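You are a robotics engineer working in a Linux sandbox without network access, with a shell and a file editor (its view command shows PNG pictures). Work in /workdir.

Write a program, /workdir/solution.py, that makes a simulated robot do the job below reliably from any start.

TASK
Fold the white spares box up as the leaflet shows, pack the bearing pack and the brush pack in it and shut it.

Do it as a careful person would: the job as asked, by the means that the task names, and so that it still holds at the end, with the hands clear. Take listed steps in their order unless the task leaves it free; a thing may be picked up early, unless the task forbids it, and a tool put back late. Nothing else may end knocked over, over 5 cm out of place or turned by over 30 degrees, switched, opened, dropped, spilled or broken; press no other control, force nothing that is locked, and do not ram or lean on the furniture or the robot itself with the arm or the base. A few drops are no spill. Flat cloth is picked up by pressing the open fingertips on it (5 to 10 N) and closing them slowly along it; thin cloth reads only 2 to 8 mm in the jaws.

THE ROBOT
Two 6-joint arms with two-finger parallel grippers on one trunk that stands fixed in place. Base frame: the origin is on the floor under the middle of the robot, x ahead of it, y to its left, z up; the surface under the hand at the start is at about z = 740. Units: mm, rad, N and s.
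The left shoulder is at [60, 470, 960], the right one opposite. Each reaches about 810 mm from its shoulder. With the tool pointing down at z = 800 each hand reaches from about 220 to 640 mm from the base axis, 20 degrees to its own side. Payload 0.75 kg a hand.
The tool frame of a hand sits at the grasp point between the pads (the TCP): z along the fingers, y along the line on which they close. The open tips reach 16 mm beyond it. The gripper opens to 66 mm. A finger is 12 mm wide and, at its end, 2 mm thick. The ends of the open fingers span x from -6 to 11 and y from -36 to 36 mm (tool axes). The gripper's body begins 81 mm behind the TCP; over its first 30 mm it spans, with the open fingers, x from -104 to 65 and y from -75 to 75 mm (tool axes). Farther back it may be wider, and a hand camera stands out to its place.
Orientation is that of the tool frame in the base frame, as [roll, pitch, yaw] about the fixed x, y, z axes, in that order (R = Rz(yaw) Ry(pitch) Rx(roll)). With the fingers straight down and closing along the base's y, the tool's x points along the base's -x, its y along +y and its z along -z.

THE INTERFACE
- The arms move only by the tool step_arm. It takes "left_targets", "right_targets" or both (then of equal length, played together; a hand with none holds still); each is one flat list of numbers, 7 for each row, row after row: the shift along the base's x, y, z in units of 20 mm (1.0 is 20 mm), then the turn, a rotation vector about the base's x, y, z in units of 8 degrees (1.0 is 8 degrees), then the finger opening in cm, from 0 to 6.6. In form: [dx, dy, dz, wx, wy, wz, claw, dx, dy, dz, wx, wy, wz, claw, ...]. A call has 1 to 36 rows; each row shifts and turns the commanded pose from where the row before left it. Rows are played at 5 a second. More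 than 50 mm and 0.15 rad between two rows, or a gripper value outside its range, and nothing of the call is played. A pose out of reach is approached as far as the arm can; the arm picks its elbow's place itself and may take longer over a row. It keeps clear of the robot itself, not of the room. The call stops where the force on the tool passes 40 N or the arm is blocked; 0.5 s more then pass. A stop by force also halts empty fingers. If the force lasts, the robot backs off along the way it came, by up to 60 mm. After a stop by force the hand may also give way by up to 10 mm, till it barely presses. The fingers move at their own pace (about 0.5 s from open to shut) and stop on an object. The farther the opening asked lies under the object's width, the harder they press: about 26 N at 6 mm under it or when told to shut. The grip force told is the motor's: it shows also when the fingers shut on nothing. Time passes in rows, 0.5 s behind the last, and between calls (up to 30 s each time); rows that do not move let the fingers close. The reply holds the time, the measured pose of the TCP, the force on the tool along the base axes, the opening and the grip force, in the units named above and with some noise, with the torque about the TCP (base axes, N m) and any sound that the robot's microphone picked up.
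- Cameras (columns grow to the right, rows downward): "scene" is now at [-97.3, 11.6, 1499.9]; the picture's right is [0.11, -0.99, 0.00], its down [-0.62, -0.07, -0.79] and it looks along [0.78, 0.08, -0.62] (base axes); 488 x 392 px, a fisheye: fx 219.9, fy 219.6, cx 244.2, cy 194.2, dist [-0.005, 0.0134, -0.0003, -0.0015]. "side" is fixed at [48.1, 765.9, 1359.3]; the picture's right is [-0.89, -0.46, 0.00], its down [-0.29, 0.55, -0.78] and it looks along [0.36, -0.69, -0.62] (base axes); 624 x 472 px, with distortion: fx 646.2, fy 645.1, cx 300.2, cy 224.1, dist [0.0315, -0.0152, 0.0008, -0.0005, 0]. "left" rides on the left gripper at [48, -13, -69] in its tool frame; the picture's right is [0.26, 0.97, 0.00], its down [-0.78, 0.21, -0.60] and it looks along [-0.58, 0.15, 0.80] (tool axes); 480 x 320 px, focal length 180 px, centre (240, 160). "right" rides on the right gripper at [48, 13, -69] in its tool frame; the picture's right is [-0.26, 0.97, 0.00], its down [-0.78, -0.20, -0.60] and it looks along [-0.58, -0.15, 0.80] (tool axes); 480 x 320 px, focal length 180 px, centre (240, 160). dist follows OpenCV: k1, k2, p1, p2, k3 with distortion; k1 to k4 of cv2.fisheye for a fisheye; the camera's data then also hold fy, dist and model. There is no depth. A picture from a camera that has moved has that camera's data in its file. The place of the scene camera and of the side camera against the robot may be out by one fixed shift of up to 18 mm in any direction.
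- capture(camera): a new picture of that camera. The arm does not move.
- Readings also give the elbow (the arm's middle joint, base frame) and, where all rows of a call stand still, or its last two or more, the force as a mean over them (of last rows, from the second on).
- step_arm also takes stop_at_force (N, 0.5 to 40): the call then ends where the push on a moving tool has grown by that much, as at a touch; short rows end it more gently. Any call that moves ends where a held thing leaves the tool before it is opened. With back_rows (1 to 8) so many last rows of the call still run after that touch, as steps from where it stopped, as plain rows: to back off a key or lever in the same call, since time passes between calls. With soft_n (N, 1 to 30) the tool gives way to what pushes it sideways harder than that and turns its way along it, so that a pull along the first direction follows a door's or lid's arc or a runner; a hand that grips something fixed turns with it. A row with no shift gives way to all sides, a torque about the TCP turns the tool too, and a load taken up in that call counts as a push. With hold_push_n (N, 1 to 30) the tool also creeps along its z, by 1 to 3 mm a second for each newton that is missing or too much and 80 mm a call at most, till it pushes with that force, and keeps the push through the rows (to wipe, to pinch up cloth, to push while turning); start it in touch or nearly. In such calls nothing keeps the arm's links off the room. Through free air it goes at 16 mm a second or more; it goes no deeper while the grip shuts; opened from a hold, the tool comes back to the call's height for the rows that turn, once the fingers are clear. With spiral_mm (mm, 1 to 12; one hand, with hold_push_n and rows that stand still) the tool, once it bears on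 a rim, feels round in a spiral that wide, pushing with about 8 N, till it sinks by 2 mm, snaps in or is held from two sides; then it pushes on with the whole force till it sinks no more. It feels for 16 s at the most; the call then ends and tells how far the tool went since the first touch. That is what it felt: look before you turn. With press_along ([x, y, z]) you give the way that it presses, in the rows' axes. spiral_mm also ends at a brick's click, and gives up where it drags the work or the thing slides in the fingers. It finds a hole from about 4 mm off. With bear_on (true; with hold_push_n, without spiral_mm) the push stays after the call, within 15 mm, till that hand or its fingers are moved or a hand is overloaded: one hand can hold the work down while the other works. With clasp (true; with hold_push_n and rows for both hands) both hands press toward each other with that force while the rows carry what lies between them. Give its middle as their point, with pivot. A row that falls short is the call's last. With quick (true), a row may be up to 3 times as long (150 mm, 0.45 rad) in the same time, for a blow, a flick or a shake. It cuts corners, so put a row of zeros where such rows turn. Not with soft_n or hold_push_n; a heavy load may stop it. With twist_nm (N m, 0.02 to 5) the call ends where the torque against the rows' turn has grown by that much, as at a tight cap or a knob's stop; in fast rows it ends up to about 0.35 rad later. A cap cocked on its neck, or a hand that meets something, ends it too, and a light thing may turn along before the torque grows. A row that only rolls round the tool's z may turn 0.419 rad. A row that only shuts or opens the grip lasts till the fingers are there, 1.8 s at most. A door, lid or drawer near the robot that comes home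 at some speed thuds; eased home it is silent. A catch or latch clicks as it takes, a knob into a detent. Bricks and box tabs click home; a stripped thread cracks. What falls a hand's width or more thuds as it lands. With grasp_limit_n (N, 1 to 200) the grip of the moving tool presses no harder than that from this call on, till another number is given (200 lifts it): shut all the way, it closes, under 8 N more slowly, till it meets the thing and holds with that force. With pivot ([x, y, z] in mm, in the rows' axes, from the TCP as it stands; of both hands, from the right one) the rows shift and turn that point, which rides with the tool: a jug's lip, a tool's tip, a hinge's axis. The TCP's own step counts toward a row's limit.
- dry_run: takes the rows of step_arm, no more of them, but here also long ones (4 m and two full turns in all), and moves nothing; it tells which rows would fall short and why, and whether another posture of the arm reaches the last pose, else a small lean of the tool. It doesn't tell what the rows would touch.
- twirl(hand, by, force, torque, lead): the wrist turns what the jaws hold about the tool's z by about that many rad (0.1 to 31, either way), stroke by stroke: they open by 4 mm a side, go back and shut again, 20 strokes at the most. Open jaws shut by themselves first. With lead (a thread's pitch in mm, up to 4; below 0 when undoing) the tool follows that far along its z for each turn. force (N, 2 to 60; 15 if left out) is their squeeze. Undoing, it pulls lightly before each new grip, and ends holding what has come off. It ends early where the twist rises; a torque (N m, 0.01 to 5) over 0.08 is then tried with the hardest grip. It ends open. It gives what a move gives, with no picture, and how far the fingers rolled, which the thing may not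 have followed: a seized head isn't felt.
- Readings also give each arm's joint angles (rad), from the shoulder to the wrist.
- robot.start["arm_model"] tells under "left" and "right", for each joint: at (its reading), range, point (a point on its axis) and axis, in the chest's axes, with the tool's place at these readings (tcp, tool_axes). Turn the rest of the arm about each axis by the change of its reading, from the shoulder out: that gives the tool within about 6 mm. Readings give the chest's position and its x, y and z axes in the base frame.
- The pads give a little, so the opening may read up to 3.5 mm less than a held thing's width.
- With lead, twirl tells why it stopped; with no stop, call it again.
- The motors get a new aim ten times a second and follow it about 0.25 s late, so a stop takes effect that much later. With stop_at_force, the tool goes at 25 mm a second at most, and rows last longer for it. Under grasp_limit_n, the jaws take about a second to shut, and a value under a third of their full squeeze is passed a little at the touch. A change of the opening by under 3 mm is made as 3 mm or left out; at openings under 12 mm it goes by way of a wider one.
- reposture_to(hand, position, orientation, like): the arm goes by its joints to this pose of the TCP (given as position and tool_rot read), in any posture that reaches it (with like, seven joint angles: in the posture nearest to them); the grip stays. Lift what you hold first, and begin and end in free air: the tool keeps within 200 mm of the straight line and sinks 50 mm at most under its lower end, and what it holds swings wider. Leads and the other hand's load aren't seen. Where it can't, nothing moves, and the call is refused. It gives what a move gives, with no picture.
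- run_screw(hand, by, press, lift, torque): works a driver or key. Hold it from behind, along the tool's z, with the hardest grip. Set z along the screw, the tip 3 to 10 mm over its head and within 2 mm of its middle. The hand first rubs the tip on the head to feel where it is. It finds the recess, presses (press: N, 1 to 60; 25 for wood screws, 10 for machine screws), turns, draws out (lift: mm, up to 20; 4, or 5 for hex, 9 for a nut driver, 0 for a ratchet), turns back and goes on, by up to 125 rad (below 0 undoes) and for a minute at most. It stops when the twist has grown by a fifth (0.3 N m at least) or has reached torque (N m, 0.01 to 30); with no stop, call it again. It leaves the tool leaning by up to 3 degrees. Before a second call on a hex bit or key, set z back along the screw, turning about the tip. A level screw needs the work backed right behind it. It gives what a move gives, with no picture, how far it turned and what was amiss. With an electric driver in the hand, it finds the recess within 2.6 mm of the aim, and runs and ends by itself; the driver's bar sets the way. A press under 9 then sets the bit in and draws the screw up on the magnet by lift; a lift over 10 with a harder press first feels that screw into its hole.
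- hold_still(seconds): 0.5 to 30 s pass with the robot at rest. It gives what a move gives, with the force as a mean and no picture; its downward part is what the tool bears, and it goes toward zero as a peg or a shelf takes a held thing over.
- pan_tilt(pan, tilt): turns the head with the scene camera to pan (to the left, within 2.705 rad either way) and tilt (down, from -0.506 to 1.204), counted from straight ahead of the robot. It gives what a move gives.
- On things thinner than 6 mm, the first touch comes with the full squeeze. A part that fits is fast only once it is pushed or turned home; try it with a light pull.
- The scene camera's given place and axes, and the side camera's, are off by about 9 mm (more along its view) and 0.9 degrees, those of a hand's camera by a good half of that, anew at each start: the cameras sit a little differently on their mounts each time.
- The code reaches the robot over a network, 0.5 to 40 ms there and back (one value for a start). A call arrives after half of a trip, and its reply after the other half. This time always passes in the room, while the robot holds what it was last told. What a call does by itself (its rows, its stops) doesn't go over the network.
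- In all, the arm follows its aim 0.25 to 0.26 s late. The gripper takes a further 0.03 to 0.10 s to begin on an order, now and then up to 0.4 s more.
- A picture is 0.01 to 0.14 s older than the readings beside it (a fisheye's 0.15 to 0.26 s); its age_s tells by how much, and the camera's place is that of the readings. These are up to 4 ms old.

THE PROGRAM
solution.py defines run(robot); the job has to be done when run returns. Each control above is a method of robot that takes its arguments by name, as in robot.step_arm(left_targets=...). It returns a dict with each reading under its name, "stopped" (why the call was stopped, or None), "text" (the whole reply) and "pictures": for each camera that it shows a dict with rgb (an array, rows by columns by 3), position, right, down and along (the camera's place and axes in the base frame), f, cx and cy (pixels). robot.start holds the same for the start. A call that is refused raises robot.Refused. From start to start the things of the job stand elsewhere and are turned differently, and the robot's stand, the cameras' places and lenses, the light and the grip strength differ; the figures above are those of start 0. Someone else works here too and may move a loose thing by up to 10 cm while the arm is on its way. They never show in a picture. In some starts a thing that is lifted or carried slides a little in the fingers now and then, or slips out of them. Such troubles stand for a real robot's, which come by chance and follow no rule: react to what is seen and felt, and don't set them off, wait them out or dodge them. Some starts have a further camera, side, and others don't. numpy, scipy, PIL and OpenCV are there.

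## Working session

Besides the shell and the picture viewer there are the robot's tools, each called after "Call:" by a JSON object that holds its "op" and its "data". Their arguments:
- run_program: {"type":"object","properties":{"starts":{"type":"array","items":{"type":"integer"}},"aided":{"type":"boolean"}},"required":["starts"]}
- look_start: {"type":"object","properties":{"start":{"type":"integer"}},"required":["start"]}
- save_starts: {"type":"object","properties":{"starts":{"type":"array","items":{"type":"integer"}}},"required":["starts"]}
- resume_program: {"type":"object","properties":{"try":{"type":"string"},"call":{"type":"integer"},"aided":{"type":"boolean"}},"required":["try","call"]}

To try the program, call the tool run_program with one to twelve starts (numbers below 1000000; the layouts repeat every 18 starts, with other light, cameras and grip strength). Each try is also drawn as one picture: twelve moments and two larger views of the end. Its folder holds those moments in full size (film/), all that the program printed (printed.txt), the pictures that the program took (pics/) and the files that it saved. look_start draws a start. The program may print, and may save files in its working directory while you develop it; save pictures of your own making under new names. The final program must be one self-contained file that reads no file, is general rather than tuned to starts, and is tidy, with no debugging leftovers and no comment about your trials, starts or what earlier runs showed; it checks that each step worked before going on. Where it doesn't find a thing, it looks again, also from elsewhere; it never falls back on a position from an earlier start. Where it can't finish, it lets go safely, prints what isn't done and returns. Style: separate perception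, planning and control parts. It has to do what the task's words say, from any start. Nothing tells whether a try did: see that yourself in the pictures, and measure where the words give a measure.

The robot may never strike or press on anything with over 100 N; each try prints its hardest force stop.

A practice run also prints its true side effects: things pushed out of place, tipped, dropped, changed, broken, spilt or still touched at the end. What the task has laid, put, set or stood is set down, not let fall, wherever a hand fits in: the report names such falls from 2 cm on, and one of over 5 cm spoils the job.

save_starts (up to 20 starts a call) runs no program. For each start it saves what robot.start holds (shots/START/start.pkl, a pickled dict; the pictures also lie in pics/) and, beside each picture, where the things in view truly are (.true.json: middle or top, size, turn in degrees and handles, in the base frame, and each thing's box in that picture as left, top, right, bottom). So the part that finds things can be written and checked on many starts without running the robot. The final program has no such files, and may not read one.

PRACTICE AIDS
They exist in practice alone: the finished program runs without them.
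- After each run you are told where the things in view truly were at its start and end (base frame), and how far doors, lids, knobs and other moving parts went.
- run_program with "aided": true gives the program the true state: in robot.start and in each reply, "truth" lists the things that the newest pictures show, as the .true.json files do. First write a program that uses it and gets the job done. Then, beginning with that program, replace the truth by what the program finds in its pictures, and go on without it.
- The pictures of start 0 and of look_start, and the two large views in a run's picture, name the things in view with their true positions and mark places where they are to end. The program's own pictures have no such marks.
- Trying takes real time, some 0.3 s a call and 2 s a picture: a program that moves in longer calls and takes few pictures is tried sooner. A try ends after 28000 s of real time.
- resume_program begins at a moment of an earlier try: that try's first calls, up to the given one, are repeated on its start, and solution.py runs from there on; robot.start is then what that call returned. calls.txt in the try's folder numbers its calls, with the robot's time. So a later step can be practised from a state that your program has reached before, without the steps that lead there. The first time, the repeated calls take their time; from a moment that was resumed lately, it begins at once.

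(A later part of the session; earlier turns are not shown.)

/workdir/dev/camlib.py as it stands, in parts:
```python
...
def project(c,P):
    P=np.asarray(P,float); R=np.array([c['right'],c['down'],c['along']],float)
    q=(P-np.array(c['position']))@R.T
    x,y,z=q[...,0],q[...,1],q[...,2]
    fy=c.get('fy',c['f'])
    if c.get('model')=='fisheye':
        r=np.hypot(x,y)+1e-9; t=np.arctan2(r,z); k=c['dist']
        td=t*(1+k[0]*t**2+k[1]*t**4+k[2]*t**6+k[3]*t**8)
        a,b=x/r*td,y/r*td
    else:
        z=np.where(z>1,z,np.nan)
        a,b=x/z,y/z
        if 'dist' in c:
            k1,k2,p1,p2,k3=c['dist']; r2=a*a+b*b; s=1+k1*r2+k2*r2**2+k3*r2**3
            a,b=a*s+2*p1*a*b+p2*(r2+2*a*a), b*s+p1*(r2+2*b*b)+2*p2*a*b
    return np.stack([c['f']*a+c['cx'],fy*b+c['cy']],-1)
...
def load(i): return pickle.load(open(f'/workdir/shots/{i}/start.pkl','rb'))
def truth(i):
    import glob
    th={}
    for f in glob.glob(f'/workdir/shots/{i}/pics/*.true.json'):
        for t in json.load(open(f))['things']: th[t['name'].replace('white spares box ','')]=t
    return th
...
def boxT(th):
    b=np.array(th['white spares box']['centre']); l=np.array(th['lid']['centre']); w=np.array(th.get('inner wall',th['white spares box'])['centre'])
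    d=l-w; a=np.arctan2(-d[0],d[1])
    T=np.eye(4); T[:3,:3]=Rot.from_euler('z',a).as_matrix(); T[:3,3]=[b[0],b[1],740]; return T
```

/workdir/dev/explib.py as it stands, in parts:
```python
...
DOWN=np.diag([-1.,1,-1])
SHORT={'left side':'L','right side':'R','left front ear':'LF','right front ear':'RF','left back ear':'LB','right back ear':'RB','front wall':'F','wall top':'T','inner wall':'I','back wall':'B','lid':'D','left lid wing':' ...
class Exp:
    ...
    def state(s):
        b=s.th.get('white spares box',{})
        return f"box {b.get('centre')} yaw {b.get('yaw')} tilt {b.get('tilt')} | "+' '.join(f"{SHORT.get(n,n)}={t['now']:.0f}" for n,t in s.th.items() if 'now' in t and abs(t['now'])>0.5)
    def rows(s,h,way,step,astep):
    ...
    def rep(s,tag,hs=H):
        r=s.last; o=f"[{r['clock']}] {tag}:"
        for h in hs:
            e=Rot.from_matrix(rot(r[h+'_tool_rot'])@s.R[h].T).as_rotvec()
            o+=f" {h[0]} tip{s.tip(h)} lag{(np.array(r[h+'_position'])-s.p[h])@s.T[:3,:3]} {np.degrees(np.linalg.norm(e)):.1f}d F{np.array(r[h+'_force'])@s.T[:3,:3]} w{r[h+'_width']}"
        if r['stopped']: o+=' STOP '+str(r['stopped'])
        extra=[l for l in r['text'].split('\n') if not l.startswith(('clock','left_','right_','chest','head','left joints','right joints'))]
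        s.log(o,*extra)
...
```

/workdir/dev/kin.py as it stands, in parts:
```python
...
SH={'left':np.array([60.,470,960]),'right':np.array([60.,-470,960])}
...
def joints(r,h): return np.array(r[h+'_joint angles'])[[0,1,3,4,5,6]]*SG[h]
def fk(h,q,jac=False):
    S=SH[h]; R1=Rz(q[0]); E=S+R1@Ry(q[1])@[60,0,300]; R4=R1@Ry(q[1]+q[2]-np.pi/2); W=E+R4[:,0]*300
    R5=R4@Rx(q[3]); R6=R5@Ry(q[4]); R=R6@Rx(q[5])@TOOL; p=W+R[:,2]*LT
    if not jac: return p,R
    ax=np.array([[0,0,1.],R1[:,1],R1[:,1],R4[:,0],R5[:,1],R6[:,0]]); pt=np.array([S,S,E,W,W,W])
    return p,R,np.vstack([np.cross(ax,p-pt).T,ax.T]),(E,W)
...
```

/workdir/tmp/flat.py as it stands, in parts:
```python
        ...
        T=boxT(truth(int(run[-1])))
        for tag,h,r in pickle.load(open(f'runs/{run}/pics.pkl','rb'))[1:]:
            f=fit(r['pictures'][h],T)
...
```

```bash
cd /workdir; cat > tmp/id4.py <<'EOF'
import sys; sys.path.insert(0,'dev')
from kin import *; import pickle
np.set_printoptions(suppress=True,precision=2,linewidth=200)
# regress the force reading on the joints' direction of travel
rows=[]
for run in ['006_start8','006_start3']:
  data=pickle.load(open(f'runs/{run}/data.pkl','rb'))
  for h in SH:
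    D=[d for d in data if d[0]==h]; prev=None
    for i,(hh,p,R,r) in enumerate(D):
        q=joints(r,h)
        if prev is not None and i%4 and (abs(q-prev)[1:3]>0.008).all(): rows.append((np.tanh((q-prev)/0.008),fk(h,q,True)[2]*np.r_[[.001]*3,[1]*3][:,None],np.r_[r[h+'_force'],r[h+'_wrist_torque']]))
        prev=q
print(len(rows))
def test(name,M):
    A=np.vstack([np.c_[M(J)*s,M(J)[:,1:3]][:3] for s,J,w in rows]); b=np.concatenate([w[:3] for s,J,w in rows])
    x=np.linalg.lstsq(A,b,rcond=None)[0]; print(name,x,'res',(A@x-b).std(),'of',b.std())
test('full',lambda J:np.linalg.inv(J.T))
test('pos',lambda J:np.linalg.pinv(J[:3].T))
test('pos3',lambda J:np.c_[np.linalg.inv(J[:3,:3].T),np.zeros((3,3))])
for lam in (0.03,0.1,0.2,0.4):
    test(f'damp{lam}',lambda J:np.linalg.solve(J@J.T+lam**2*np.eye(6),J))
for lam in (0.3,1,3):
    test(f'tq{lam}',lambda J:np.linalg.solve(J@J.T+lam**2*np.diag([0,0,0,1,1,1.]),J))
EOF
python3 tmp/id4.py
```

```text
94
full [-0.03 -0.9  -0.59  0.19  0.08 -0.14  0.31 -0.06] res 1.5641017745207995 of 4.388090674956622
pos [-0.35 -0.5  -2.19 -0.58  0.45  0.    0.3   0.08] res 1.7207580275955363 of 4.388090674956622
pos3 [-0.17 -0.3  -1.46  0.    0.    0.    0.33  0.03] res 1.5537223547210577 of 4.388090674956622
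damp0.03 [-0.03 -1.02 -0.64  0.11 -0.05 -0.1   0.3   0.01] res 1.189931711135648 of 4.388090674956622
damp0.1 [ 0.03 -1.32 -1.2   0.12 -0.32 -0.12  0.31  0.14] res 1.2395466484387743 of 4.388090674956622
damp0.2 [ 0.1  -1.64 -2.85  0.29 -0.46 -0.21  0.4   0.19] res 1.7775494669473233 of 4.388090674956622
damp0.4 [ 0.09 -2.81 -8.63  0.65 -0.55 -0.29  0.72  0.23] res 2.0763357162173484 of 4.388090674956622
tq0.3 [-0.01 -1.08 -0.83  0.08 -0.28 -0.11  0.28  0.07] res 1.010667797196608 of 4.388090674956622
tq1 [-0.22 -0.69 -1.84 -0.48  0.24 -0.23  0.31  0.1 ] res 1.4956141220757442 of 4.388090674956622
tq3 [-0.33 -0.52 -2.15 -0.58  0.43 -0.55  0.31  0.08] res 1.686141488255699 of 4.388090674956622
```

```bash
cd /workdir; mkdir -p src; cat > src/a_geometry.py <<'EOF'
"""Folds the white spares box, packs the bearing pack and the brush pack in it and shuts it.

Units are mm, rad and N; names that end in _deg and the box's fold angles are in degrees.
The box frame has its origin on the table under the middle of the box's floor, with x toward
the box's right side, y toward its lid and z up.
"""
import itertools

import cv2
import numpy as np
from scipy.ndimage import map_coordinates
from scipy.optimize import least_squares
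from scipy.spatial.transform import Rotation

SIDES = ("left", "right")
X, Y, Z = np.eye(3)


class Failure(Exception):
    """A step of the job that could not be done."""


# ------------------------------------------------------------------------------------------------
# Geometry and arm kinematics
# ------------------------------------------------------------------------------------------------

def unit(vector):
    vector = np.asarray(vector, float)
    return vector / np.linalg.norm(vector)


def turn(rotvec):
    return cv2.Rodrigues(np.asarray(rotvec, float))[0]


def rotvec_of(matrix):
    return Rotation.from_matrix(matrix).as_rotvec()


def wrap(angle):
    return (angle + np.pi) % (2 * np.pi) - np.pi


def make_pose(rotation=np.eye(3), position=(0, 0, 0)):
    pose = np.eye(4)
    pose[:3, :3], pose[:3, 3] = rotation, position
    return pose


def inverse(pose):
    return make_pose(pose[:3, :3].T, -pose[:3, :3].T @ pose[:3, 3])


def apply(pose, points):
    return np.asarray(points, float) @ pose[:3, :3].T + pose[:3, 3]


def nudged(pose, step):
    """The pose shifted by step[:3] and turned about its own origin by the vector step[3:]."""
    return make_pose(turn(step[3:]) @ pose[:3, :3], pose[:3, 3] + step[:3])


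def step_between(start, end):
    return np.r_[end[:3, 3] - start[:3, 3], rotvec_of(end[:3, :3] @ start[:3, :3].T)]


def flat_pose(x, y, yaw, z):
    return make_pose(turn(Z * yaw), (x, y, z))


def yaw_of(pose):
    return np.arctan2(pose[1, 0], pose[0, 0])


SHOULDERS = {"left": np.array([60.0, 470.0, 960.0]), "right": np.array([60.0, -470.0, 960.0])}
JOINT_SIGNS = {"left": np.array([-1, 1, 1, -1, 1, -1]), "right": np.ones(6)}
JOINT_LOW = np.array([-3.054, -1.815, 0.035, -3.054, -1.832, -3.054])
JOINT_HIGH = np.array([3.054, 1.221, 3.106, 3.054, 2.199, 3.054])
UPPER_ARM, FOREARM, HAND_LENGTH = np.array([60.0, 0.0, 300.0]), 300.0, 199.8
TOOL_AXES = np.array([[0.0, 0.0, 1.0], [0.0, 1.0, 0.0], [-1.0, 0.0, 0.0]])
TIP_REACH = 16.0


def arm_chain(side, q):
    """The tool's pose, and each joint's axis and a point on it."""
    shoulder = SHOULDERS[side]
    waist = turn(Z * q[0])
    elbow = shoulder + waist @ turn(Y * q[1]) @ UPPER_ARM
    forearm = waist @ turn(Y * (q[1] + q[2] - np.pi / 2))
    wrist = elbow + forearm[:, 0] * FOREARM
    rolled = forearm @ turn(X * q[3])
    tool = rolled @ turn(Y * q[4]) @ turn(X * q[5]) @ TOOL_AXES
    axes = np.array([Z, waist[:, 1], waist[:, 1], forearm[:, 0], rolled[:, 1], tool[:, 2]])
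    points = np.array([shoulder, shoulder, elbow, wrist, wrist, wrist])
    return make_pose(tool, wrist + tool[:, 2] * HAND_LENGTH), axes, points


def tool_pose(side, q):
    return arm_chain(side, q)[0]


def joint_angles(side, pose, like=None):
    """Inverse kinematics with the elbow up; None where the wrist is out of reach."""
    wrist = pose[:3, 3] - pose[:3, 2] * HAND_LENGTH - SHOULDERS[side]
    upper, out, far = np.linalg.norm(UPPER_ARM), np.hypot(*wrist[:2]), np.linalg.norm(wrist)
    cosine = (upper ** 2 + far ** 2 - FOREARM ** 2) / (2 * upper * far)
    if abs(cosine) > 1:
        return None
    heading = np.arctan2(wrist[1], wrist[0])
    rise = np.arctan2(wrist[2], out) + np.arccos(cosine)
    lean = np.pi / 2 - rise - np.arctan2(UPPER_ARM[0], UPPER_ARM[2])
    dip = -np.arctan2(wrist[2] - upper * np.sin(rise), out - upper * np.cos(rise))
    rest = (turn(Z * heading) @ turn(Y * dip)).T @ pose[:3, :3] @ TOOL_AXES.T
    q = np.array([heading, lean, dip - lean + np.pi / 2, np.arctan2(rest[1, 0], -rest[2, 0]),
                  np.arccos(np.clip(rest[0, 0], -1, 1)), np.arctan2(rest[0, 1], rest[0, 2])])
    if like is not None:
        flipped = np.r_[q[:3], wrap(q[3] + np.pi), -q[4], wrap(q[5] + np.pi)]
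        if np.abs(flipped - like).sum() < np.abs(q - like).sum():
            return flipped
    return q


def tip_pose(tip, along, across):
    """The tool's pose with the fingertips at tip, the fingers along one way and closing across."""
    along = unit(along)
    across = unit(across - along * np.dot(across, along))
    rotation = np.column_stack([np.cross(across, along), across, along])
    return make_pose(rotation, np.asarray(tip, float) - TIP_REACH * along)


def tip_of(pose):
    return pose[:3, 3] + TIP_REACH * pose[:3, 2]
EOF
cat > src/c_control.py <<'EOF'


# ------------------------------------------------------------------------------------------------
# Control: soft arms with joint friction, moved along paths of true tool poses
# ------------------------------------------------------------------------------------------------

FRICTION_BAND = np.array([3.3, 21.5, 9.5, 4.0, 4.5, 4.0]) / 1000      # how far a joint trails
JOINT_STIFFNESS = np.array([60.0, 100.0, 100.0, 15.0, 37.0, 10.0]) * 1000     # N mm per rad
MAX_ROWS, ROW_SHIFT, ROW_TURN = 36, 48.0, 0.145


class Arm:
    """One arm: its readings, its calibration and the pose that it is believed to be told."""

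    def __init__(self, side, reply):
        self.side = side
        self.calibration = np.zeros(len(CALIBRATION_SPREAD))
        self.read(reply)
        self.grip = min(self.width, 66.0)
        self.aim = tool_pose(side, self.q)
        self.drive = np.zeros(6)
        self.goal = self.q.copy()
        self.push = np.zeros(3)

    def read(self, reply):
        side = self.side
        rough = np.array(reply[side + "_joint angles"])[[0, 1, 3, 4, 5, 6]] * JOINT_SIGNS[side]
        rotation = Rotation.from_euler("xyz", reply[side + "_tool_rot"]).as_matrix()
        fine = joint_angles(side, make_pose(rotation, reply[side + "_position"]), rough)
        self.q = fine if fine is not None and np.abs(fine - rough).max() < 0.03 else rough
        self.width = reply[side + "_width"]
        self.force = np.array(reply[side + "_force"])

    @property
    def pose(self):
        return true_tool_pose(self.side, self.q, self.calibration)

    @property
    def target(self):
        return true_tool_pose(self.side, self.goal, self.calibration)

    def joints_for(self, pose, like=None):
        """The readings at which the tool truly has this pose; None where there are none."""
        shifted = make_pose(pose[:3, :3], pose[:3, 3] - self.calibration[12:15])
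        q = joint_angles(self.side, shifted, like)
        if q is None:
            return None
        q = q - self.calibration[:6]
        return q if (q > JOINT_LOW).all() and (q < JOINT_HIGH).all() else None

    def command_for(self, q, drive, push):
        """The pose to command so that the joints come to q and the fingertips push as asked."""
        pose, axes, points = arm_chain(self.side, q)
        torque = np.cross(axes, tip_of(pose) - points) @ push
        return tool_pose(self.side, q + FRICTION_BAND * drive + torque / JOINT_STIFFNESS)

    def rows_to(self, q, grip, push):
        """Advances the goal by one step and gives the rows that command it."""
        self.drive = np.clip(self.drive + (q - self.goal) / 0.002, -1, 1)
        self.goal, self.grip, self.push = q, grip, push
        aim = self.command_for(q, self.drive, push)
        step, self.aim = step_between(self.aim, aim), aim
        return np.r_[step[:3] / 20, step[3:] / np.radians(8), grip / 10]

    def settle_aim(self, share):
        """Corrects the believed command by what the readings show in free air."""
        seen = self.command_for(self.q, self.drive, self.push)
        self.aim = nudged(self.aim, share * step_between(self.aim, seen))

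    def restart(self):
        """Takes up the readings as the goal, as after a call that was cut short."""
        self.goal, self.drive, self.push = self.q.copy(), np.zeros(6), np.zeros(3)
        self.aim = tool_pose(self.side, self.q)


class Waypoint:
    """A true tool pose, with the opening and the push to have there; None keeps what was."""

    def __init__(self, pose=None, grip=None, push=None, speed=30.0, by_joints=False, rows=1):
        self.pose, self.grip, self.push = pose, grip, push
        self.speed, self.by_joints, self.rows = speed, by_joints, rows


class Hands:
    """Plays waypoints on both arms."""

    def __init__(self, robot):
        self.robot = robot
        self.arms = {side: Arm(side, robot.start) for side in SIDES}
        self.heard = ""

    def __getitem__(self, side):
        return self.arms[side]

    def move(self, free=True, **paths):
        """Moves the named hands through their waypoints together; tells if all rows were played."""
        steps = {side: self.steps(self.arms[side], path) for side, path in paths.items()}
        count = max(len(track) for track in steps.values())
        rows = {side: [] for side in steps}
        for index in range(count):
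            new = {side: self.arms[side].rows_to(*track[min(index, len(track) - 1)])
                   for side, track in steps.items()}
            parts = max(int(max(np.linalg.norm(row[:3]) * 20 / ROW_SHIFT,
                                np.linalg.norm(row[3:6]) * np.radians(8) / ROW_TURN)) + 1
                        for row in new.values())
            for side, row in new.items():
                rows[side] += [np.r_[row[:6] / parts, row[6]]] * parts
        done = self.play(rows)
        for side in paths:
            if not done:
                self.arms[side].restart()
            elif free is True or (free and side in free):
                self.arms[side].settle_aim(0.8)
        return done

    def play(self, rows):
        self.heard = ""
        for first in range(0, max(map(len, rows.values())), MAX_ROWS):
            reply = self.robot.step_arm(**{
                side + "_targets": np.ravel(track[first:first + MAX_ROWS]).tolist()
                for side, track in rows.items()})
            for arm in self.arms.values():
                arm.read(reply)
            self.heard += reply["text"]
            if reply["stopped"] or "out of reach" in reply["text"]:
                return False
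        return True

    @staticmethod
    def steps(arm, path):
        """One (joints, opening, push) for each row along the waypoints."""
        q, grip, push = arm.goal, arm.grip, arm.push
        steps = []
        for point in path if isinstance(path, list) else [path]:
            start = true_tool_pose(arm.side, q, arm.calibration)
            end = start if point.pose is None else point.pose
            step = step_between(start, end)
            grip = grip if point.grip is None else point.grip
            first_push, push = push, push if point.push is None else np.asarray(point.push, float)
            first, last = q, arm.joints_for(end, None if point.by_joints else q)
            if last is None:
                raise Failure(f"the {arm.side} hand can't reach {end[:3, 3].round()}")
            swing = np.abs(last - first).max() if point.by_joints else np.linalg.norm(step[3:])
            count = int(np.ceil(max(point.rows, np.linalg.norm(step[:3]) / point.speed, swing / 0.12)))
            for share in np.arange(1, count + 1) / count:
                if point.by_joints:
                    q = first + share * (last - first)
                else:
                    q = arm.joints_for(nudged(start, share * step), q)
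                if q is None:
                    raise Failure(f"the {arm.side} hand can't get to {end[:3, 3].round()}")
                steps.append((q, grip, first_push + share * (push - first_push)))
        return steps

    def close_in(self, sides, tolerance=1.5, tries=3):
        """Repeats the last free goal until the readings agree with it."""
        for _ in range(tries):
            late = {}
            for side in sides:
                arm = self.arms[side]
                if np.linalg.norm(tip_of(arm.pose) - tip_of(arm.target)) > tolerance:
                    before = arm.drive
                    arm.drive = np.clip(before + (arm.goal - arm.q) / 0.002, -1, 1)
                    late[side] = Waypoint()
            if not late:
                return
            self.move(**late)
EOF
cat > src/b_perception.py <<'EOF'


# ------------------------------------------------------------------------------------------------
# Perception: cameras, the flat blank and the arms' calibration
# ------------------------------------------------------------------------------------------------

TABLE_Z, BOARD = 740.0, 2.9
CAMERA_MOUNTS = {
    "left": make_pose(Rotation.from_matrix(np.array(
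        [[0.2559, 0.9667, 0.0], [-0.7759, 0.2055, -0.5965], [-0.5767, 0.1526, 0.8026]]).T).as_matrix(),
        (47.9, -12.6, -70.2)),
    "right": make_pose(Rotation.from_matrix(np.array(
        [[-0.2559, 0.9667, 0.0], [-0.7759, -0.2055, -0.5965], [-0.5767, -0.1526, 0.8026]]).T).as_matrix(),
        (47.8, 12.7, -68.8))}
# Joint offsets, the camera's shift and turn on its mount, and a shift of the whole arm.
CALIBRATION_SPREAD = np.array([0.03] * 3 + [0.06] * 3 + [5.0] * 3 + [0.008] * 3 + [3.0] * 3)
HALF_OUTLINE = [(0, -198), (27, -198), (29, -201.5), (60, -201.5), (62, -198), (76.5, -198), (79.5, -139),
                (85, -139), (125.5, -139), (135.5, -119), (135.5, -79.5), (137.5, -79.5), (137.5, 79.5),
                (135.5, 79.5), (135.5, 119), (125.5, 139), (85, 139), (78, 139), (78, 143), (90, 149),
                (100, 158), (112, 175), (124.5, 196), (124.5, 266), (78, 285), (78, 292), (73, 292),
                (61.5, 338), (0, 338)]
OUTLINE = np.vstack([HALF_OUTLINE, np.array(HALF_OUTLINE)[-2:0:-1] * [-1, 1]]).astype(float)


def true_tool_pose(side, q, calibration):
    pose = tool_pose(side, q + calibration[:6])
    pose[:3, 3] += calibration[12:15]
    return pose


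def true_camera_pose(side, q, calibration):
    return true_tool_pose(side, q, calibration) @ nudged(CAMERA_MOUNTS[side], calibration[6:12])


class View:
    """A white-balanced picture with its lens and its camera's pose."""

    def __init__(self, picture):
        axes = np.array([picture["right"], picture["down"], picture["along"]], float).T
        self.pose = make_pose(Rotation.from_matrix(axes).as_matrix(), picture["position"])
        self.focal = np.array([picture["f"], picture.get("fy", picture["f"])])
        self.centre = np.array([picture["cx"], picture["cy"]])
        self.fisheye = picture["dist"] if picture.get("model") == "fisheye" else None
        self.raw = cv2.GaussianBlur(picture["rgb"].astype(np.float32), (0, 0), 0.7)
        brightness = self.raw.sum(2)
        self.balance(np.median(self.raw[brightness >= np.percentile(brightness, 96)], 0))

    def balance(self, white):
        self.image = self.raw / np.maximum(white, 1).astype(np.float32)

    def project(self, points, pose=None):
        local = apply(inverse(self.pose if pose is None else pose), points)
        plane, depth = local[..., :2], local[..., 2:]
        if self.fisheye is None:
            return plane / np.where(depth > 5, depth, np.nan) * self.focal + self.centre
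        radius = np.linalg.norm(plane, axis=-1, keepdims=True) + 1e-9
        angle = np.arctan2(radius, depth)
        bent = angle * np.polyval([*self.fisheye[::-1], 1], angle ** 2)
        return plane / radius * bent * self.focal + self.centre

    def colours(self, pixels):
        """The colours at these pixels; NaN outside the picture."""
        pixels = np.nan_to_num(pixels, nan=-9.0)
        return np.stack([map_coordinates(self.image[..., k], [pixels[..., 1], pixels[..., 0]],
                                         order=1, cval=np.nan) for k in range(3)], -1)

    def top_view(self, xs, ys, z):
        grid = np.stack([*np.meshgrid(xs, ys, indexing="ij"), np.full((len(xs), len(ys)), z)], -1)
        return np.nan_to_num(self.colours(self.project(grid)))


def is_board(colours):
    red, blue = colours[..., 0], colours[..., 2]
    return (red < 1.2 * blue) & (blue < 1.25 * red) & (blue > 0.45)


def is_table(colours):
    red, green, blue = np.moveaxis(colours, -1, 0)
    return (red > 1.25 * blue) & (red > 1.05 * green) & (red > 0.22) & (blue > 0.35 * red)


def find_blank(view):
    """The flat blank's pose from an overview, and how well it matches (1 at best)."""
    cell = 4.0
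    xs, ys = np.arange(-100, 1000, cell), np.arange(-800, 900, cell)
    top = view.top_view(xs, ys, TABLE_Z)
    board, table = is_board(top).astype(np.float32), is_table(top).astype(np.float32)
    middle, half = np.array([0.0, 68.0]), 80
    best = (-1.0, None)
    for yaw in np.radians(np.arange(-180, 180, 3)):
        corners = (OUTLINE - middle) @ turn(Z * yaw)[:2, :2].T / cell + half
        inside = np.zeros((2 * half + 1,) * 2, np.uint8)
        cv2.fillPoly(inside, [np.round(corners[:, ::-1] * 16).astype(np.int32)], 1, shift=4)
        rim = cv2.dilate(inside, np.ones((9, 9), np.uint8)) - inside
        inner = inside - cv2.erode(inside, np.ones((13, 13), np.uint8))
        score = sum(cv2.matchTemplate(image, (mask / mask.sum()).astype(np.float32), cv2.TM_CCORR)
                    for image, mask in ((board - table, inner), (table - board, rim))) / 2
        row, column = np.unravel_index(score.argmax(), score.shape)
        if score[row, column] > best[0]:
            x, y = np.array([xs[row + half], ys[column + half]]) - turn(Z * yaw)[:2, :2] @ middle
            best = (float(score[row, column]), flat_pose(x, y, yaw, TABLE_Z))
    return best[1], best[0]


def edge_samples(polygon, spacing=5.0):
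    """Points along a counter-clockwise polygon's sides, with the sides' directions."""
    points, directions = [], []
    for start, end in zip(polygon, np.roll(polygon, -1, 0)):
        length = np.linalg.norm(end - start)
        if length > 7:
            along = np.linspace(3, length - 3, max(1, int(length / spacing)))
            points.append(start + along[:, None] * (end - start) / length)
            directions.append(np.tile((end - start) / length, (len(along), 1)))
    return np.vstack(points), np.vstack(directions)


def fit_camera_to_blank(view, camera, spread):
    """The camera's pose in the box frame from the flat blank's outline, with its information matrix.

    camera is the first guess and spread its error in mm. Gives None where too little fits.
    """
    flat, directions = edge_samples(OUTLINE)
    points = np.c_[flat, np.full(len(flat), BOARD)]
    ahead = points + np.c_[directions, np.zeros(len(flat))]
    scale = np.array([1, 1, 1, 0.005, 0.005, 0.005])
    step = np.zeros(6)
    for reach in [r for r in (36, 26, 18, 12, 8, 5, 3, 3) if r <= max(2.5 * spread, 5)]:
        pose = nudged(camera, step * scale)
        pixels = view.project(points, pose)
        tangent = view.project(ahead, pose) - pixels
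        normal = np.c_[-tangent[:, 1], tangent[:, 0]] / np.linalg.norm(tangent, axis=1)[:, None]
        offsets = np.arange(-reach - 5, reach + 5.1, 0.5)
        profile = view.colours(pixels[:, None] + offsets[:, None] * normal[:, None])
        fall = np.nan_to_num(profile[:, 9:-11, 2] - profile[:, 11:-9, 2])
        strength = fall * (is_board(profile[:, 2:-18]) & is_table(profile[:, 20:]))
        peak = np.clip(strength.argmax(1), 1, strength.shape[1] - 2)
        before, top, after = (fall[np.arange(len(peak)), peak + k] for k in (-1, 0, 1))
        shift = offsets[10:-10][peak] + 0.25 * np.clip((before - after) / (before - 2 * top + after - 1e-6), -2, 2)
        good = strength.max(1) > 0.04
        if good.sum() < 25:
            return None
        found = (pixels + shift[:, None] * normal)[good]

        def misses(trial):
            moved = view.project(points[good], nudged(camera, trial * scale))
            return np.r_[np.nan_to_num(((moved - found) * normal[good]).sum(1)), trial / spread]

        fit = least_squares(misses, step, loss="cauchy", f_scale=max(0.5, reach / 6), max_nfev=15)
        step = fit.x
    close = np.abs(fit.fun[:-6]) < 1.0
    if close.sum() < 25 or close.mean() < 0.75:
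        return None
    slopes = fit.jac[:-6] / scale
    return nudged(camera, step * scale), slopes.T @ slopes + np.diag(1e-4 / scale ** 2)


def calibrate(sightings, box, calibrations):
    """Fits both arms' calibrations and the box's pose to (side, joints, camera pose, information)."""
    count = len(CALIBRATION_SPREAD)
    wobble = np.diag(np.array([0.5] * 3 + [0.003] * 3) ** 2)
    weights = [np.linalg.cholesky(np.linalg.inv(0.5 * np.linalg.inv(information) + wobble)).T
               for *_, information in sightings]

    def unpack(values):
        arms = {side: values[4 + k * count:4 + (k + 1) * count] * CALIBRATION_SPREAD
                for k, side in enumerate(SIDES)}
        return flat_pose(values[0], values[1], values[2] / 200, values[3]), arms

    def misses(values):
        pose, arms = unpack(values)
        to_box = inverse(pose)
        seen = [weight @ step_between(camera, to_box @ true_camera_pose(side, q, arms[side]))
                for (side, q, camera, _), weight in zip(sightings, weights)]
        return np.concatenate([*seen, values[4:], (values[:2] - box[:2, 3]) / 15, [(values[3] - TABLE_Z) / 2]])

    start = np.concatenate([[box[0, 3], box[1, 3], yaw_of(box) * 200, box[2, 3]],
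                            *(calibrations[side] / CALIBRATION_SPREAD for side in SIDES)])
    fit = least_squares(misses, start, loss="soft_l1", f_scale=2.0, max_nfev=12, x_scale="jac")
    return *unpack(fit.x), np.linalg.norm(fit.fun[:6 * len(sightings)].reshape(-1, 6), axis=1)
EOF
cat > dev/lib.py <<'EOF'
import glob
for _f in sorted(glob.glob('/workdir/src/*.py')):
    exec(compile(open(_f).read(),_f,'exec'))
np.set_printoptions(suppress=True,precision=1,linewidth=200)
EOF
cat > tmp/t1.py <<'EOF'
import sys; sys.path.insert(0,'dev')
from lib import *
import camlib, time
for i in range(18):
    s=camlib.load(i); T=camlib.boxT(camlib.truth(i)); t=time.time()
    b,sc=find_blank(View(s['pictures']['scene']))
    print(i,round(sc,2),(b-T)[:2,3],np.degrees(yaw_of(b)-yaw_of(T)).round(1),round(time.time()-t,1),end=' | ')
EOF
python3 tmp/t1.py
```

```text
0 0.89 [ 3.4 -2.2] 1.1 0.3 | 1 0.7 [26.1 -2.6] 1.5 0.3 | 2 0.73 [ 9. -4.] -0.1 0.3 | 3 0.79 [17.4 -3.2] -1.2 0.3 | 4 0.62 [23. 14.] 0.7 0.3 | 5 0.65 [26.6 23.8] -0.4 0.3 | 6 0.59 [9.1 7.5] -0.2 0.3 | 7 0.77 [ -1.9 -16.5] -0.3 0.3 | 8 0.9 [-2. 12.] 1.3 0.3 | 9 0.83 [ 9.9 19.4] -0.5 0.3 | 10 0.74 [19.3 -4.1] -1.0 0.3 | 11 0.75 [7.4 1.8] -0.6 0.3 | 12 0.52 [34.9 -3.6] 0.4 0.3 | 13 0.81 [ 2.1 13.4] 1.3 0.3 | 14 0.56 [40.4  5.1] 0.7 0.3 | 15 0.74 [27.4 14.3] 1.2 0.3 | 16 0.87 [12.6 -8.2] 0.6 0.3 | 17 0.71 [ 8.4 10.1] 0.5 0.3 | 
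```

```bash
cd /workdir; cat > dev/harness.py <<'EOF'
from lib import *
import pickle, time, os, json, traceback
SHORT={'left side':'L','right side':'R','left front ear':'LF','right front ear':'RF','left back ear':'LB','right back ear':'RB','front wall':'F','wall top':'T','inner wall':'I','back wall':'B','lid':'D','left lid wing':'LW','right lid wing':'RW','lid flap':'K'}
class Proxy:
    """counts and records calls"""
    def __init__(s,robot,n=0):
        s._r=robot; s.start=robot.start; s.Refused=robot.Refused; s.n=n; s.rec=[]; s.pics=[]; s.th={}; s.tag=''; s.f=open('log.txt','w'); s.last=robot.start; s.upd(robot.start)
    def upd(s,r):
        for t in r.get('truth') or []: s.th[t['name'].replace('white spares box ','')]=t
    def log(s,*a): print(f'#{s.n}',*a,file=s.f,flush=True)
    def state(s):
        b=s.th.get('white spares box',{})
        return f"box {b.get('centre')} yaw {b.get('yaw')} tilt {b.get('tilt')} | "+' '.join(f"{SHORT.get(n,n)}={t['now']:.0f}" for n,t in s.th.items() if 'now' in t and abs(t['now'])>0.5)
    def __getattr__(s,name):
        def call(**k):
            r=getattr(s._r,name)(**k); s.n+=1; s.upd(r)
            if name=='capture': s.pics.append((s.tag,k['camera'],dict(r,n=s.n,reading={a:b for a,b in s.last.items() if a not in('pictures','truth')})))
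            elif name!='dry_run':
                s.last=r; s.rec.append((s.n,name,k,{a:b for a,b in r.items() if a not in('pictures','truth')}))
                extra=[l for l in r['text'].split('\n') if not l.startswith(('clock','left_','right_','chest','head','left joints','right joints'))]
                if extra or r['stopped']: s.log('   !!',r['stopped'],*extra)
            return r
        return call
    def dump(s):
        pickle.dump(s.pics,open('pics.pkl','wb')); pickle.dump(s.rec,open('rec.pkl','wb'))
DOWN=np.diag([-1.,1,-1])
class Exp:
    def __init__(s,robot,resume=None):
        s.r=Proxy(robot)
        if resume:
            run,name=resume; d=pickle.load(open(glob.glob(f'/workdir/runs/{run}*/ck_{name}.pkl')[0],'rb'))
            s.hands=Hands.__new__(Hands); s.hands.robot=s.r; s.hands.arms=d['arms']; s.box=d['box']; s.r.n=d['n']; s.r.th=d['th']; s.extra=d['extra']
        else:
            s.hands=Hands(s.r); s.extra={}
        s.log=s.r.log; s.data=[]
    def ck(s,name):
        s.r.hold_still(seconds=0.5)
        pickle.dump(dict(arms=s.hands.arms,box=s.box,n=s.r.n,th=s.r.th,extra=s.extra),open(f'ck_{name}.pkl','wb')); s.log('CHECKPOINT',name,'call',s.r.n)
    def view(s,cam): return View(s.r.capture(camera=cam)['pictures'][cam])
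    def cap(s,*cams,tag=''):
        s.r.tag=tag
        for c in cams:
            s.r.capture(camera=c)
            s.r.pics[-1][2]['dev']=dict(box=s.box.copy(),cal={h:s.hands[h].calibration.copy() for h in SIDES},q={h:s.hands[h].q.copy() for h in SIDES})
        s.log('   >>',tag,s.r.state())
    def W(s,tip,along,across,grip=None,push=None,**k):
        return Waypoint(s.box@tip_pose(tip,along,np.array(across,float)),grip,None if push is None else s.box[:3,:3]@np.array(push,float),**k)
    def go(s,tag='',free=True,quiet=False,**paths):
        ok=s.hands.move(free=free,**paths)
        if not quiet: s.rep(tag,paths)
        for h in paths:
            a=s.hands[h]; s.data.append((s.r.n,tag,h,free,a.goal.copy(),a.q.copy(),a.drive.copy(),a.push.copy(),a.aim.copy(),a.force.copy()))
        return ok
    def rep(s,tag,hs):
        o=tag+':'; Ti=inverse(s.box)
        for h in hs:
            a=s.hands[h]; tip=apply(Ti,tip_of(a.pose))
            o+=f" {h[0]} tip{tip} lag{tip-apply(Ti,tip_of(a.target))} F{Ti[:3,:3]@a.force} w{a.width:.0f}"
        s.log(o)
    def finish(s): s.r.dump(); pickle.dump(s.data,open('data.pkl','wb'))
    def truebox(s):
        b=s.r.th['white spares box']; return flat_pose(b['centre'][0],b['centre'][1],np.radians(b['yaw']),740)
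    def quickcal(s):
        H=s.hands; park={h:Waypoint(make_pose(DOWN,(300,400 if h=='left' else -400,1000)),66,by_joints=True) for h in SIDES}
        s.r.pan_tilt(pan=0.15,tilt=0.85); H.move(**park)
        s.box,sc=find_blank(s.view('scene')); sight=[]; cal={h:H[h].calibration for h in SIDES}
        pts=edge_samples(OUTLINE,10)[0]; pts=np.c_[pts,np.zeros(len(pts))]
        for h in SIDES:
            a=H[h]
            for k,(z,tilt,sw,roll) in enumerate([(1000,0,0,None),(900,10,0,None),(860,30,20,-60),(860,30,-20,-10),(850,5,15,40),(850,35,0,80),(830,10,-15,10)]):
                best=(0,None)
                for x in range(320,520,30):
                    for y in range(-150,330,30):
                        head=np.arctan2(y-SHOULDERS[h][1],x-60); sg=1 if h=='left' else -1
                        R=turn(Z*head)@turn(-Y*np.radians(tilt))@turn(X*np.radians(sw*sg))@turn(Z*(-head if roll is None else np.radians(roll*sg)))@DOWN
                        P=make_pose(R,(x,y,z)); q=a.joints_for(P)
                        if q is None or q[2]<0.75 or abs(q[4])<0.4 or x-200*R[0,2]<290: continue
                        l=apply(inverse(P@CAMERA_MOUNTS[h])@s.box,pts); uv=l[:,:2]/np.maximum(l[:,2:],1)*180
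                        n=(((abs(uv[:,0])<230)&(uv[:,1]>-150)&(uv[:,1]<-20))|((abs(uv[:,0])<60)&(abs(uv[:,1])<150))).sum()
                        if n>best[0]: best=(n,P)
                H.move(**{h:Waypoint(best[1],by_joints=True)})
                v=s.view(h); cam=true_camera_pose(h,a.q,a.calibration); box=s.box
                if k==0: v.pose=cam; box,sc=find_blank(v)
                f=fit_camera_to_blank(v,inverse(box)@cam,15 if k==0 else 10 if k<3 else 5)
                if f is None: s.log('nofit',h,k); continue
                sight.append((h,a.q.copy(),*f)); s.box,cal,res=calibrate(sight,s.box,cal)
                for hh in SIDES: H[hh].calibration=cal[hh]
            H.move(**{h:park[h]})
        s.log('cal res',res,'box',s.box[:3,3],np.degrees(yaw_of(s.box)).round(2))
        for h in SIDES: s.log(h,cal[h][:6]*1000,cal[h][6:9],cal[h][9:12]*1000,cal[h][12:])
def experiment(resume=None):
    def deco(fn):
        def run(robot):
            e=Exp(robot,resume)
            try: fn(e)
            except Exception: e.log(traceback.format_exc())
            e.finish()
        return run
    return deco
EOF
cat > solution.py <<'EOF'
import sys; sys.path.insert(0,'/workdir/dev')
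from harness import *
@experiment()
def run(e):
    e.quickcal(); e.ck('cal')
    W=e.W
    for h,tip,along in (('left',[-180,60,0],[0.1,0,-1]),('left',[-40,380,0],[0.3,0.3,-1]),('right',[-160,-150,0],[0.4,0.5,-1])):
        up=np.array(tip)+[0,0,100]
        e.go('hover',**{h:W(up,along,[0,1,0],0,by_joints=True)})
        for z in (30,10,5,2,0,-3):
            e.go(f'z{z}',free=z>3,**{h:W(np.array(tip)+[0,0,z],along,[0,1,0],speed=15)})
        for f in ([0,0,-5],[0,0,-10],[0,0,-15],[5,0,-15],[-5,0,-15],[0,5,-15],[0,-5,-15],[0,0,-20]):
            e.go(f'f{f}',free=False,**{h:W(tip,along,[0,1,0],push=f,rows=2)})
        e.go('up',**{h:W(up,along,[0,1,0],push=[0,0,0])})
EOF
```

```text
(no output)
```

Call:
{"op": "run_program", "data": {"starts": [7], "aided": true}}

```text
start 7: the program ran to its end; ended at 111 s after 82 calls; force stops 0; side effects: none; picture: runs/007_start7/film.png
truly, at the start (base frame, mm): white spares box middle [476.0, 82.0, 741.0], turned 12.0 degrees; bearing pack middle [326.0, -228.0, 748.0], turned 3.0 degrees; white spares box inside top [475.0, 83.0, 743.0], turned 12.0 degrees; brush pack middle [459.0, -205.0, 748.0], turned 6.0 degrees; white spares box left front ear middle [392.0, -46.0, 741.0], turned to -0.0 degrees (shut 90.0, open 0.0); white spares box left back ear middle [346.0, 164.0, 741.0], turned to 0.0 degrees (shut 90.0, open 0.0); white spares box inner wall middle [512.0, -85.0, 741.0], turned to -0.0 degrees (shut 90.0, open 0.0); white spares box left side middle [369.0, 59.0, 741.0], turned to -0.0 degrees (shut 90.0, open 0.0); white spares box wall top middle [506.0, -55.0, 741.0], turned to -0.0 degrees (shut 90.0, open 0.0); white spares box front wall middle [499.0, -25.0, 741.0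], turned to -0.0 degrees (shut 90.0, open 0.0); white spares box left lid wing middle [334.0, 273.0, 741.0], turned to 0.0 degrees (shut 90.0, open 0.0); white spares box back wall middle [453.0, 189.0, 741.0], turned to -0.0 degrees (shut 90.0, open 0.0); white spares box lid middle [430.0, 290.0, 741.0], turned to 0.0 degrees (shut 90.0, open 0.0); white spares box right front ear middle [605.0, 0.0, 741.0], turned to -0.0 degrees (shut 90.0, open 0.0); white spares box right back ear middle [559.0, 210.0, 741.0], turned to 0.0 degrees (shut 90.0, open 0.0); white spares box right side middle [582.0, 105.0, 741.0], turned to -0.0 degrees (shut 90.0, open 0.0)
truly, at the end (base frame, mm): white spares box middle [476.0, 82.0, 741.0], turned 12.0 degrees; bearing pack middle [326.0, -228.0, 748.0], turned 3.0 degrees; white spares box inside top [475.0, 83.0, 743.0], turned 12.0 degrees; brush pack middle [459.0, -205.0, 748.0], turned 6.0 degrees; white spares box left front ear middle [392.0, -46.0, 741.0], turned to -0.0 degrees (shut 90.0, open 0.0); white spares box lid flap middle [409.0, 387.0, 741.0], turned to 0.0 degrees (shut 90.0, open 0.0); white spares box lid middle [430.0, 290.0, 741.0], turned to 0.0 degrees (shut 90.0, open 0.0); white spares box left side middle [369.0, 59.0, 741.0], turned to -0.0 degrees (shut 90.0, open 0.0); white spares box wall top middle [506.0, -55.0, 741.0], turned to -0.0 degrees (shut 90.0, open 0.0); white spares box inner wall middle [512.0, -85.0, 741.0], turned to -0.0 degrees (shut 90.0, open 0.0); white spares box left lid wing middle [334.0, 273.0, 741.0], turned to 0.0 degrees (shut 90.0, open 0.0); white spares box front wall middle [499.0, -25.0, 741.0], turned to -0.0 degrees (shut 90.0, open 0.0); white spares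 box right lid wing middle [526.0, 314.0, 741.0], turned to 0.0 degrees (shut 90.0, open 0.0); white spares box back wall middle [453.0, 189.0, 741.0], turned to -0.0 degrees (shut 90.0, open 0.0); white spares box left back ear middle [346.0, 164.0, 741.0], turned to 0.0 degrees (shut 90.0, open 0.0); white spares box right front ear middle [605.0, 0.0, 741.0], turned to -0.0 degrees (shut 90.0, open 0.0)
truly, parts that move: white spares box left front ear turns from 90 (shut) to 0 (open) degrees: -0 at the start, -0 to -0 on the way, -0 at the end; white spares box left back ear turns from 90 (shut) to 0 (open) degrees: 0 at the start, 0 to 0 on the way, 0 at the end; white spares box inner wall turns from 90 (shut) to 0 (open) degrees: -0 at the start, -0 to -0 on the way, -0 at the end; white spares box left side turns from 90 (shut) to 0 (open) degrees: -0 at the start, -0 to -0 on the way, -0 at the end; white spares box wall top turns from 90 (shut) to 0 (open) degrees: -0 at the start, -0 to -0 on the way, -0 at the end; white spares box front wall turns from 90 (shut) to 0 (open) degrees: -0 at the start, -0 to -0 on the way, -0 at the end; white spares box left lid wing turns from 90 (shut) to 0 (open) degrees: 0 at the start, 0 to 0 on the way, 0 at the end; white spares box back wall turns from 90 (shut) to 0 (open) degrees: -0 at the start, -0 to -0 on the way, -0 at the end
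```

```bash
cd /workdir; cat runs/007*/log.txt | cut -c1-200
```

```text
#33 cal res [1.6 1.5 1.7 1.6 1.2 1.6 1.  1.5 0.9 0.8 0.9 0.9 0.5 0.7] box [478.9  83.9 739.5] 12.35
#33 left [-32.2   6.4  -7.7 114.5   3.4 -13.5] [ 0.5  6.3 10.1] [ 3.3  1.  -0.9] [-0.4 -1.  -0.4]
#33 right [ -5.5   0.2   0.7  21.8 -20.1 -68.3] [ 3.   8.4 -8.6] [-2.3 -8.4 -1.7] [0.4 0.9 1.5]
#34 CHECKPOINT cal call 34
#35 hover: l tip[-179.1   64.7   94.7] lag[ 0.9  4.7 -5.3] F[-1.8  4.5  0.5] w0
#36 z30: l tip[-181.1   61.5   26.2] lag[-1.1  1.5 -3.8] F[ 0.2 -1.2  1.6] w0
#37 z10: l tip[-181.5   61.4    9.4] lag[-1.5  1.4 -0.6] F[-0.9 -0.   2.2] w0
#38 z5: l tip[-180.7   60.5    4.7] lag[-0.7  0.5 -0.3] F[ 0.4 -0.3  2.3] w0
#39 z2: l tip[-180.8   61.     2.8] lag[-0.8  1.   0.8] F[-2.   4.2  7.8] w0
#40 z0: l tip[-180.9   60.9    2.8] lag[-0.9  0.9  2.8] F[-2.5  6.4 13.5] w0
#41 z-3: l tip[-180.9   60.9    2.7] lag[-0.9  0.9  5.7] F[-4.4 10.6 18.6] w0
#42 f[0, 0, -5]: l tip[-180.8   60.9    2.9] lag[-0.8  0.9  2.9] F[ 1.4 -2.6 10.8] w0
#43 f[0, 0, -10]: l tip[-180.9   61.     2.7] lag[-0.9  1.   2.7] F[ 1.7 -7.8 14. ] w0
#44 f[0, 0, -15]: l tip[-180.7   61.     2.6] lag[-0.7  1.   2.6] F[  3.  -10.9  24.6] w0
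#45 f[5, 0, -15]: l tip[-180.3   61.3    2.4] lag[-0.3  1.3  2.4] F[-13.  -10.   19.8] w0
#46 f[-5, 0, -15]: l tip[-181.    61.4    2.7] lag[-1.   1.4  2.7] F[ 19.4 -11.9  22.9] w0
#47 f[0, 5, -15]: l tip[-180.9   62.4    2.5] lag[-0.9  2.4  2.5] F[  4.7 -26.4  21.8] w0
#48 f[0, -5, -15]: l tip[-181.3   62.9    2.7] lag[-1.3  2.9  2.7] F[ 2.7 11.5 26.1] w0
#49 f[0, 0, -20]: l tip[-181.1   63.1    2.4] lag[-1.1  3.1  2.4] F[  4.4 -10.4  36.9] w0
#50 up: l tip[-179.9   54.5  100.4] lag[ 0.1 -5.5  0.4] F[-0.3  0.1 -3.2] w0
#51 hover: l tip[-39.  377.5 106.6] lag[ 1.  -2.5  6.6] F[ 4.3 -3.3 -1.7] w0
#52 z30: l tip[-43.  383.4  29.9] lag[-3.   3.4 -0.1] F[ 0.8 -1.1  2.4] w0
#53 z10: l tip[-44.6 384.1   8.2] lag[-4.6  4.1 -1.8] F[-2.6  1.3  3.1] w0
#54 z5: l tip[-39.3 380.1   4.8] lag[ 0.7  0.1 -0.2] F[-3.6  2.8  3. ] w0
#55 z2: l tip[-38.  378.9   2.4] lag[ 2.  -1.1  0.4] F[-2.5  1.5  2.4] w0
#56 z0: l tip[-37.6 378.4   2.2] lag[ 2.4 -1.6  2.2] F[-9.7  3.9 12.1] w0
#57 z-3: l tip[-37.7 378.3   2.2] lag[ 2.3 -1.7  5.2] F[-19.    5.8  25.5] w0
#58 f[0, 0, -5]: l tip[-37.9 378.2   2.6] lag[ 2.1 -1.8  2.6] F[ 2.   2.6 -0.1] w0
#59 f[0, 0, -10]: l tip[-37.8 378.1   2.5] lag[ 2.2 -1.9  2.5] F[1.9 1.6 9.2] w0
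#60 f[0, 0, -15]: l tip[-37.7 378.1   2.3] lag[ 2.3 -1.9  2.3] F[ 5.3  2.8 14.8] w0
#61 f[5, 0, -15]: l tip[-36.7 377.7   2.3] lag[ 3.3 -2.3  2.3] F[-14.    4.4  19.1] w0
#62 f[-5, 0, -15]: l tip[-38.8 378.4   2.6] lag[ 1.2 -1.6  2.6] F[18.9  0.7 15. ] w0
#63 f[0, 5, -15]: l tip[-40.  380.2   2.3] lag[0.  0.2 2.3] F[  0.1 -11.4  13.3] w0
#64 f[0, -5, -15]: l tip[-41.1 380.4   2.4] lag[-1.1  0.4  2.4] F[-0.3 18.4 22.1] w0
#65 f[0, 0, -20]: l tip[-40.9 380.7   2.2] lag[-0.9  0.7  2.2] F[ 4.   4.6 21.9] w0
#66 up: l tip[-33.6 374.1 103.9] lag[ 6.4 -5.9  3.9] F[-0.   0.4 -3.2] w0
#67 hover: r tip[-161.9 -153.    90.8] lag[-1.9 -3.  -9.2] F[-3.  -2.8  0.8] w0
#68 z30: r tip[-162.7 -153.1   27.4] lag[-2.7 -3.1 -2.6] F[ 0.2 -0.8  1.9] w0
#69 z10: r tip[-160.3 -149.8    9.9] lag[-0.3  0.2 -0.1] F[-2.4 -1.7  3.5] w0
#70 z5: r tip[-159.7 -149.3    4.4] lag[ 0.3  0.7 -0.6] F[-3.7 -1.6  3.4] w0
#71 z2: r tip[-158.9 -148.6    4.7] lag[1.1 1.4 2.7] F[-4.2 -2.7  5.1] w0
#72 z0: r tip[-158.5 -148.3    4.7] lag[1.5 1.7 4.7] F[-7.1 -6.7  9.1] w0
#73 z-3: r tip[-157.7 -147.7    4.6] lag[2.3 2.3 7.6] F[-11.4  -9.9  17.2] w0
#74 f[0, 0, -5]: r tip[-157.7 -147.9    4.6] lag[2.3 2.1 4.6] F[5.5 4.3 0.9] w0
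#75 f[0, 0, -10]: r tip[-158.7 -149.     4.7] lag[1.3 1.  4.7] F[8.1 7.1 7.9] w0
#76 f[0, 0, -15]: r tip[-159.6 -149.7    4.6] lag[0.4 0.3 4.6] F[12.8 11.7 13.4] w0
#77 f[5, 0, -15]: r tip[-160.1 -150.6    4.5] lag[-0.1 -0.6  4.5] F[ 0.3 12.4 15.5] w0
#78 f[-5, 0, -15]: r tip[-160.8 -151.     4.9] lag[-0.8 -1.   4.9] F[22.8  8.9 17.7] w0
#79 f[0, 5, -15]: r tip[-161.8 -151.     4.5] lag[-1.8 -1.   4.5] F[ 7.  -6.1 20.1] w0
#80 f[0, -5, -15]: r tip[-162.2 -152.2    4.3] lag[-2.2 -2.2  4.3] F[ 3.8 19.5 20.6] w0
#81 f[0, 0, -20]: r tip[-162.4 -152.6    4.4] lag[-2.4 -2.6  4.4] F[15.5 13.4 25.2] w0
#82 up: r tip[-157.  -146.4  104.4] lag[3.  3.6 4.4] F[-0.6 -1.  -2.6] w0
```

```bash
cd /workdir; cat > tmp/id5.py <<'EOF'
import sys; sys.path.insert(0,'dev')
from lib import *; import pickle
np.set_printoptions(precision=2)
D=pickle.load(open('runs/007_start7/data.pkl','rb')); rec={r[0]:r[3] for r in pickle.load(open('runs/007_start7/rec.pkl','rb'))}
G=[];cur=[]
for n,tag,h,free,goal,q,drive,push,aim,F in D:
    if not free and tag!='z2':
        p,ax,pt=arm_chain(h,q); J=np.vstack([np.cross(ax,p[:3,3]-pt).T/1000,ax.T]); e=joint_angles(h,aim,q)-q
        cur.append((J,e,np.r_[F,rec[n][h+'_wrist_torque']]))
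    elif cur: G.append(cur); cur=[]
for g in G:
    E=np.array([x[1] for x in g]); T=np.array([x[0].T@x[2] for x in g]); T0=np.array([x[0][:3].T@x[2][:3] for x in g])
    print('K per joint',np.array([-np.polyfit(E[:,j],T[:,j],1)[0] for j in range(6)]),'corr',np.array([np.corrcoef(E[:,j],T[:,j])[0,1] for j in range(6)]))
    print('   pos only',np.array([-np.polyfit(E[:,j],T0[:,j],1)[0] for j in range(6)]))
for x in G[0]: print(x[1]*1000,x[0].T@x[2],x[2][3:])
EOF
python3 tmp/id5.py
```

```text
K per joint [180.16 218.04 417.33  55.85 139.58   2.57] corr [-0.99 -0.94 -0.98 -0.98 -1.   -0.19]
   pos only [183.64 212.12 403.15  48.28 128.66   0.  ]
K per joint [158.54 134.8  342.07  63.85 132.84   7.07] corr [-0.96 -0.83 -0.98 -0.94 -0.95 -0.85]
   pos only [159.   131.55 330.48  57.91 115.18   0.  ]
K per joint [153.06 191.83 332.98   4.99 101.36   2.21] corr [-0.98 -0.98 -0.97 -0.23 -0.92 -0.53]
   pos only [151.22 185.58 321.38   4.96  84.49  -0.  ]
[ -1.54  29.13   6.62   3.97 -13.23  -3.5 ] [-0.12 -4.16  0.24 -0.09  1.53  0.02] [ 0.14  0.22 -0.02]
[ -1.54  36.06   5.34   5.08 -19.87  -4.99] [-0.32 -5.35  1.15 -0.15  2.49  0.04] [ 0.18  0.27 -0.04]
[-1.74 10.84 10.8  -0.28  5.98 -1.89] [ 0.22 -5.01 -3.3  -0.01 -0.46 -0.03] [0.09 0.2  0.03]
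[-2.29 33.45 17.93 -0.42 11.91 -0.99] [-0.48 -7.51 -6.22 -0.12 -1.61  0.03] [ 0.01  0.12 -0.03]
[-1.57 54.73 28.3  -4.36 13.43  1.95] [ -0.33 -12.74  -9.89  -0.06  -2.38  -0.  ] [-0.02  0.12  0.  ]
[33.12 51.52 18.82 33.81  7.63  3.37] [-6.6  -9.53 -6.42 -2.33 -1.31 -0.11] [-0.25  0.38  0.09]
[-36.16  60.28  31.87 -46.62  25.36   5.69] [  5.99 -13.42 -12.32   2.24  -3.71   0.12] [ 0.03 -0.25 -0.11]
[11.74 66.93 44.14  4.43 41.52 14.65] [ -1.82 -15.07 -16.15  -0.53  -5.9   -0.09] [-0.47 -0.1   0.07]
[-14.16  47.5    1.91 -17.28 -15.06   5.14] [ 2.59 -8.79 -1.01  0.97  2.17  0.14] [ 0.26  0.16 -0.13]
[-2.82 78.77 32.7  -3.55 14.35  4.5 ] [  0.25 -17.84 -12.36   0.1   -2.35   0.03] [-0.02  0.25 -0.03]
```

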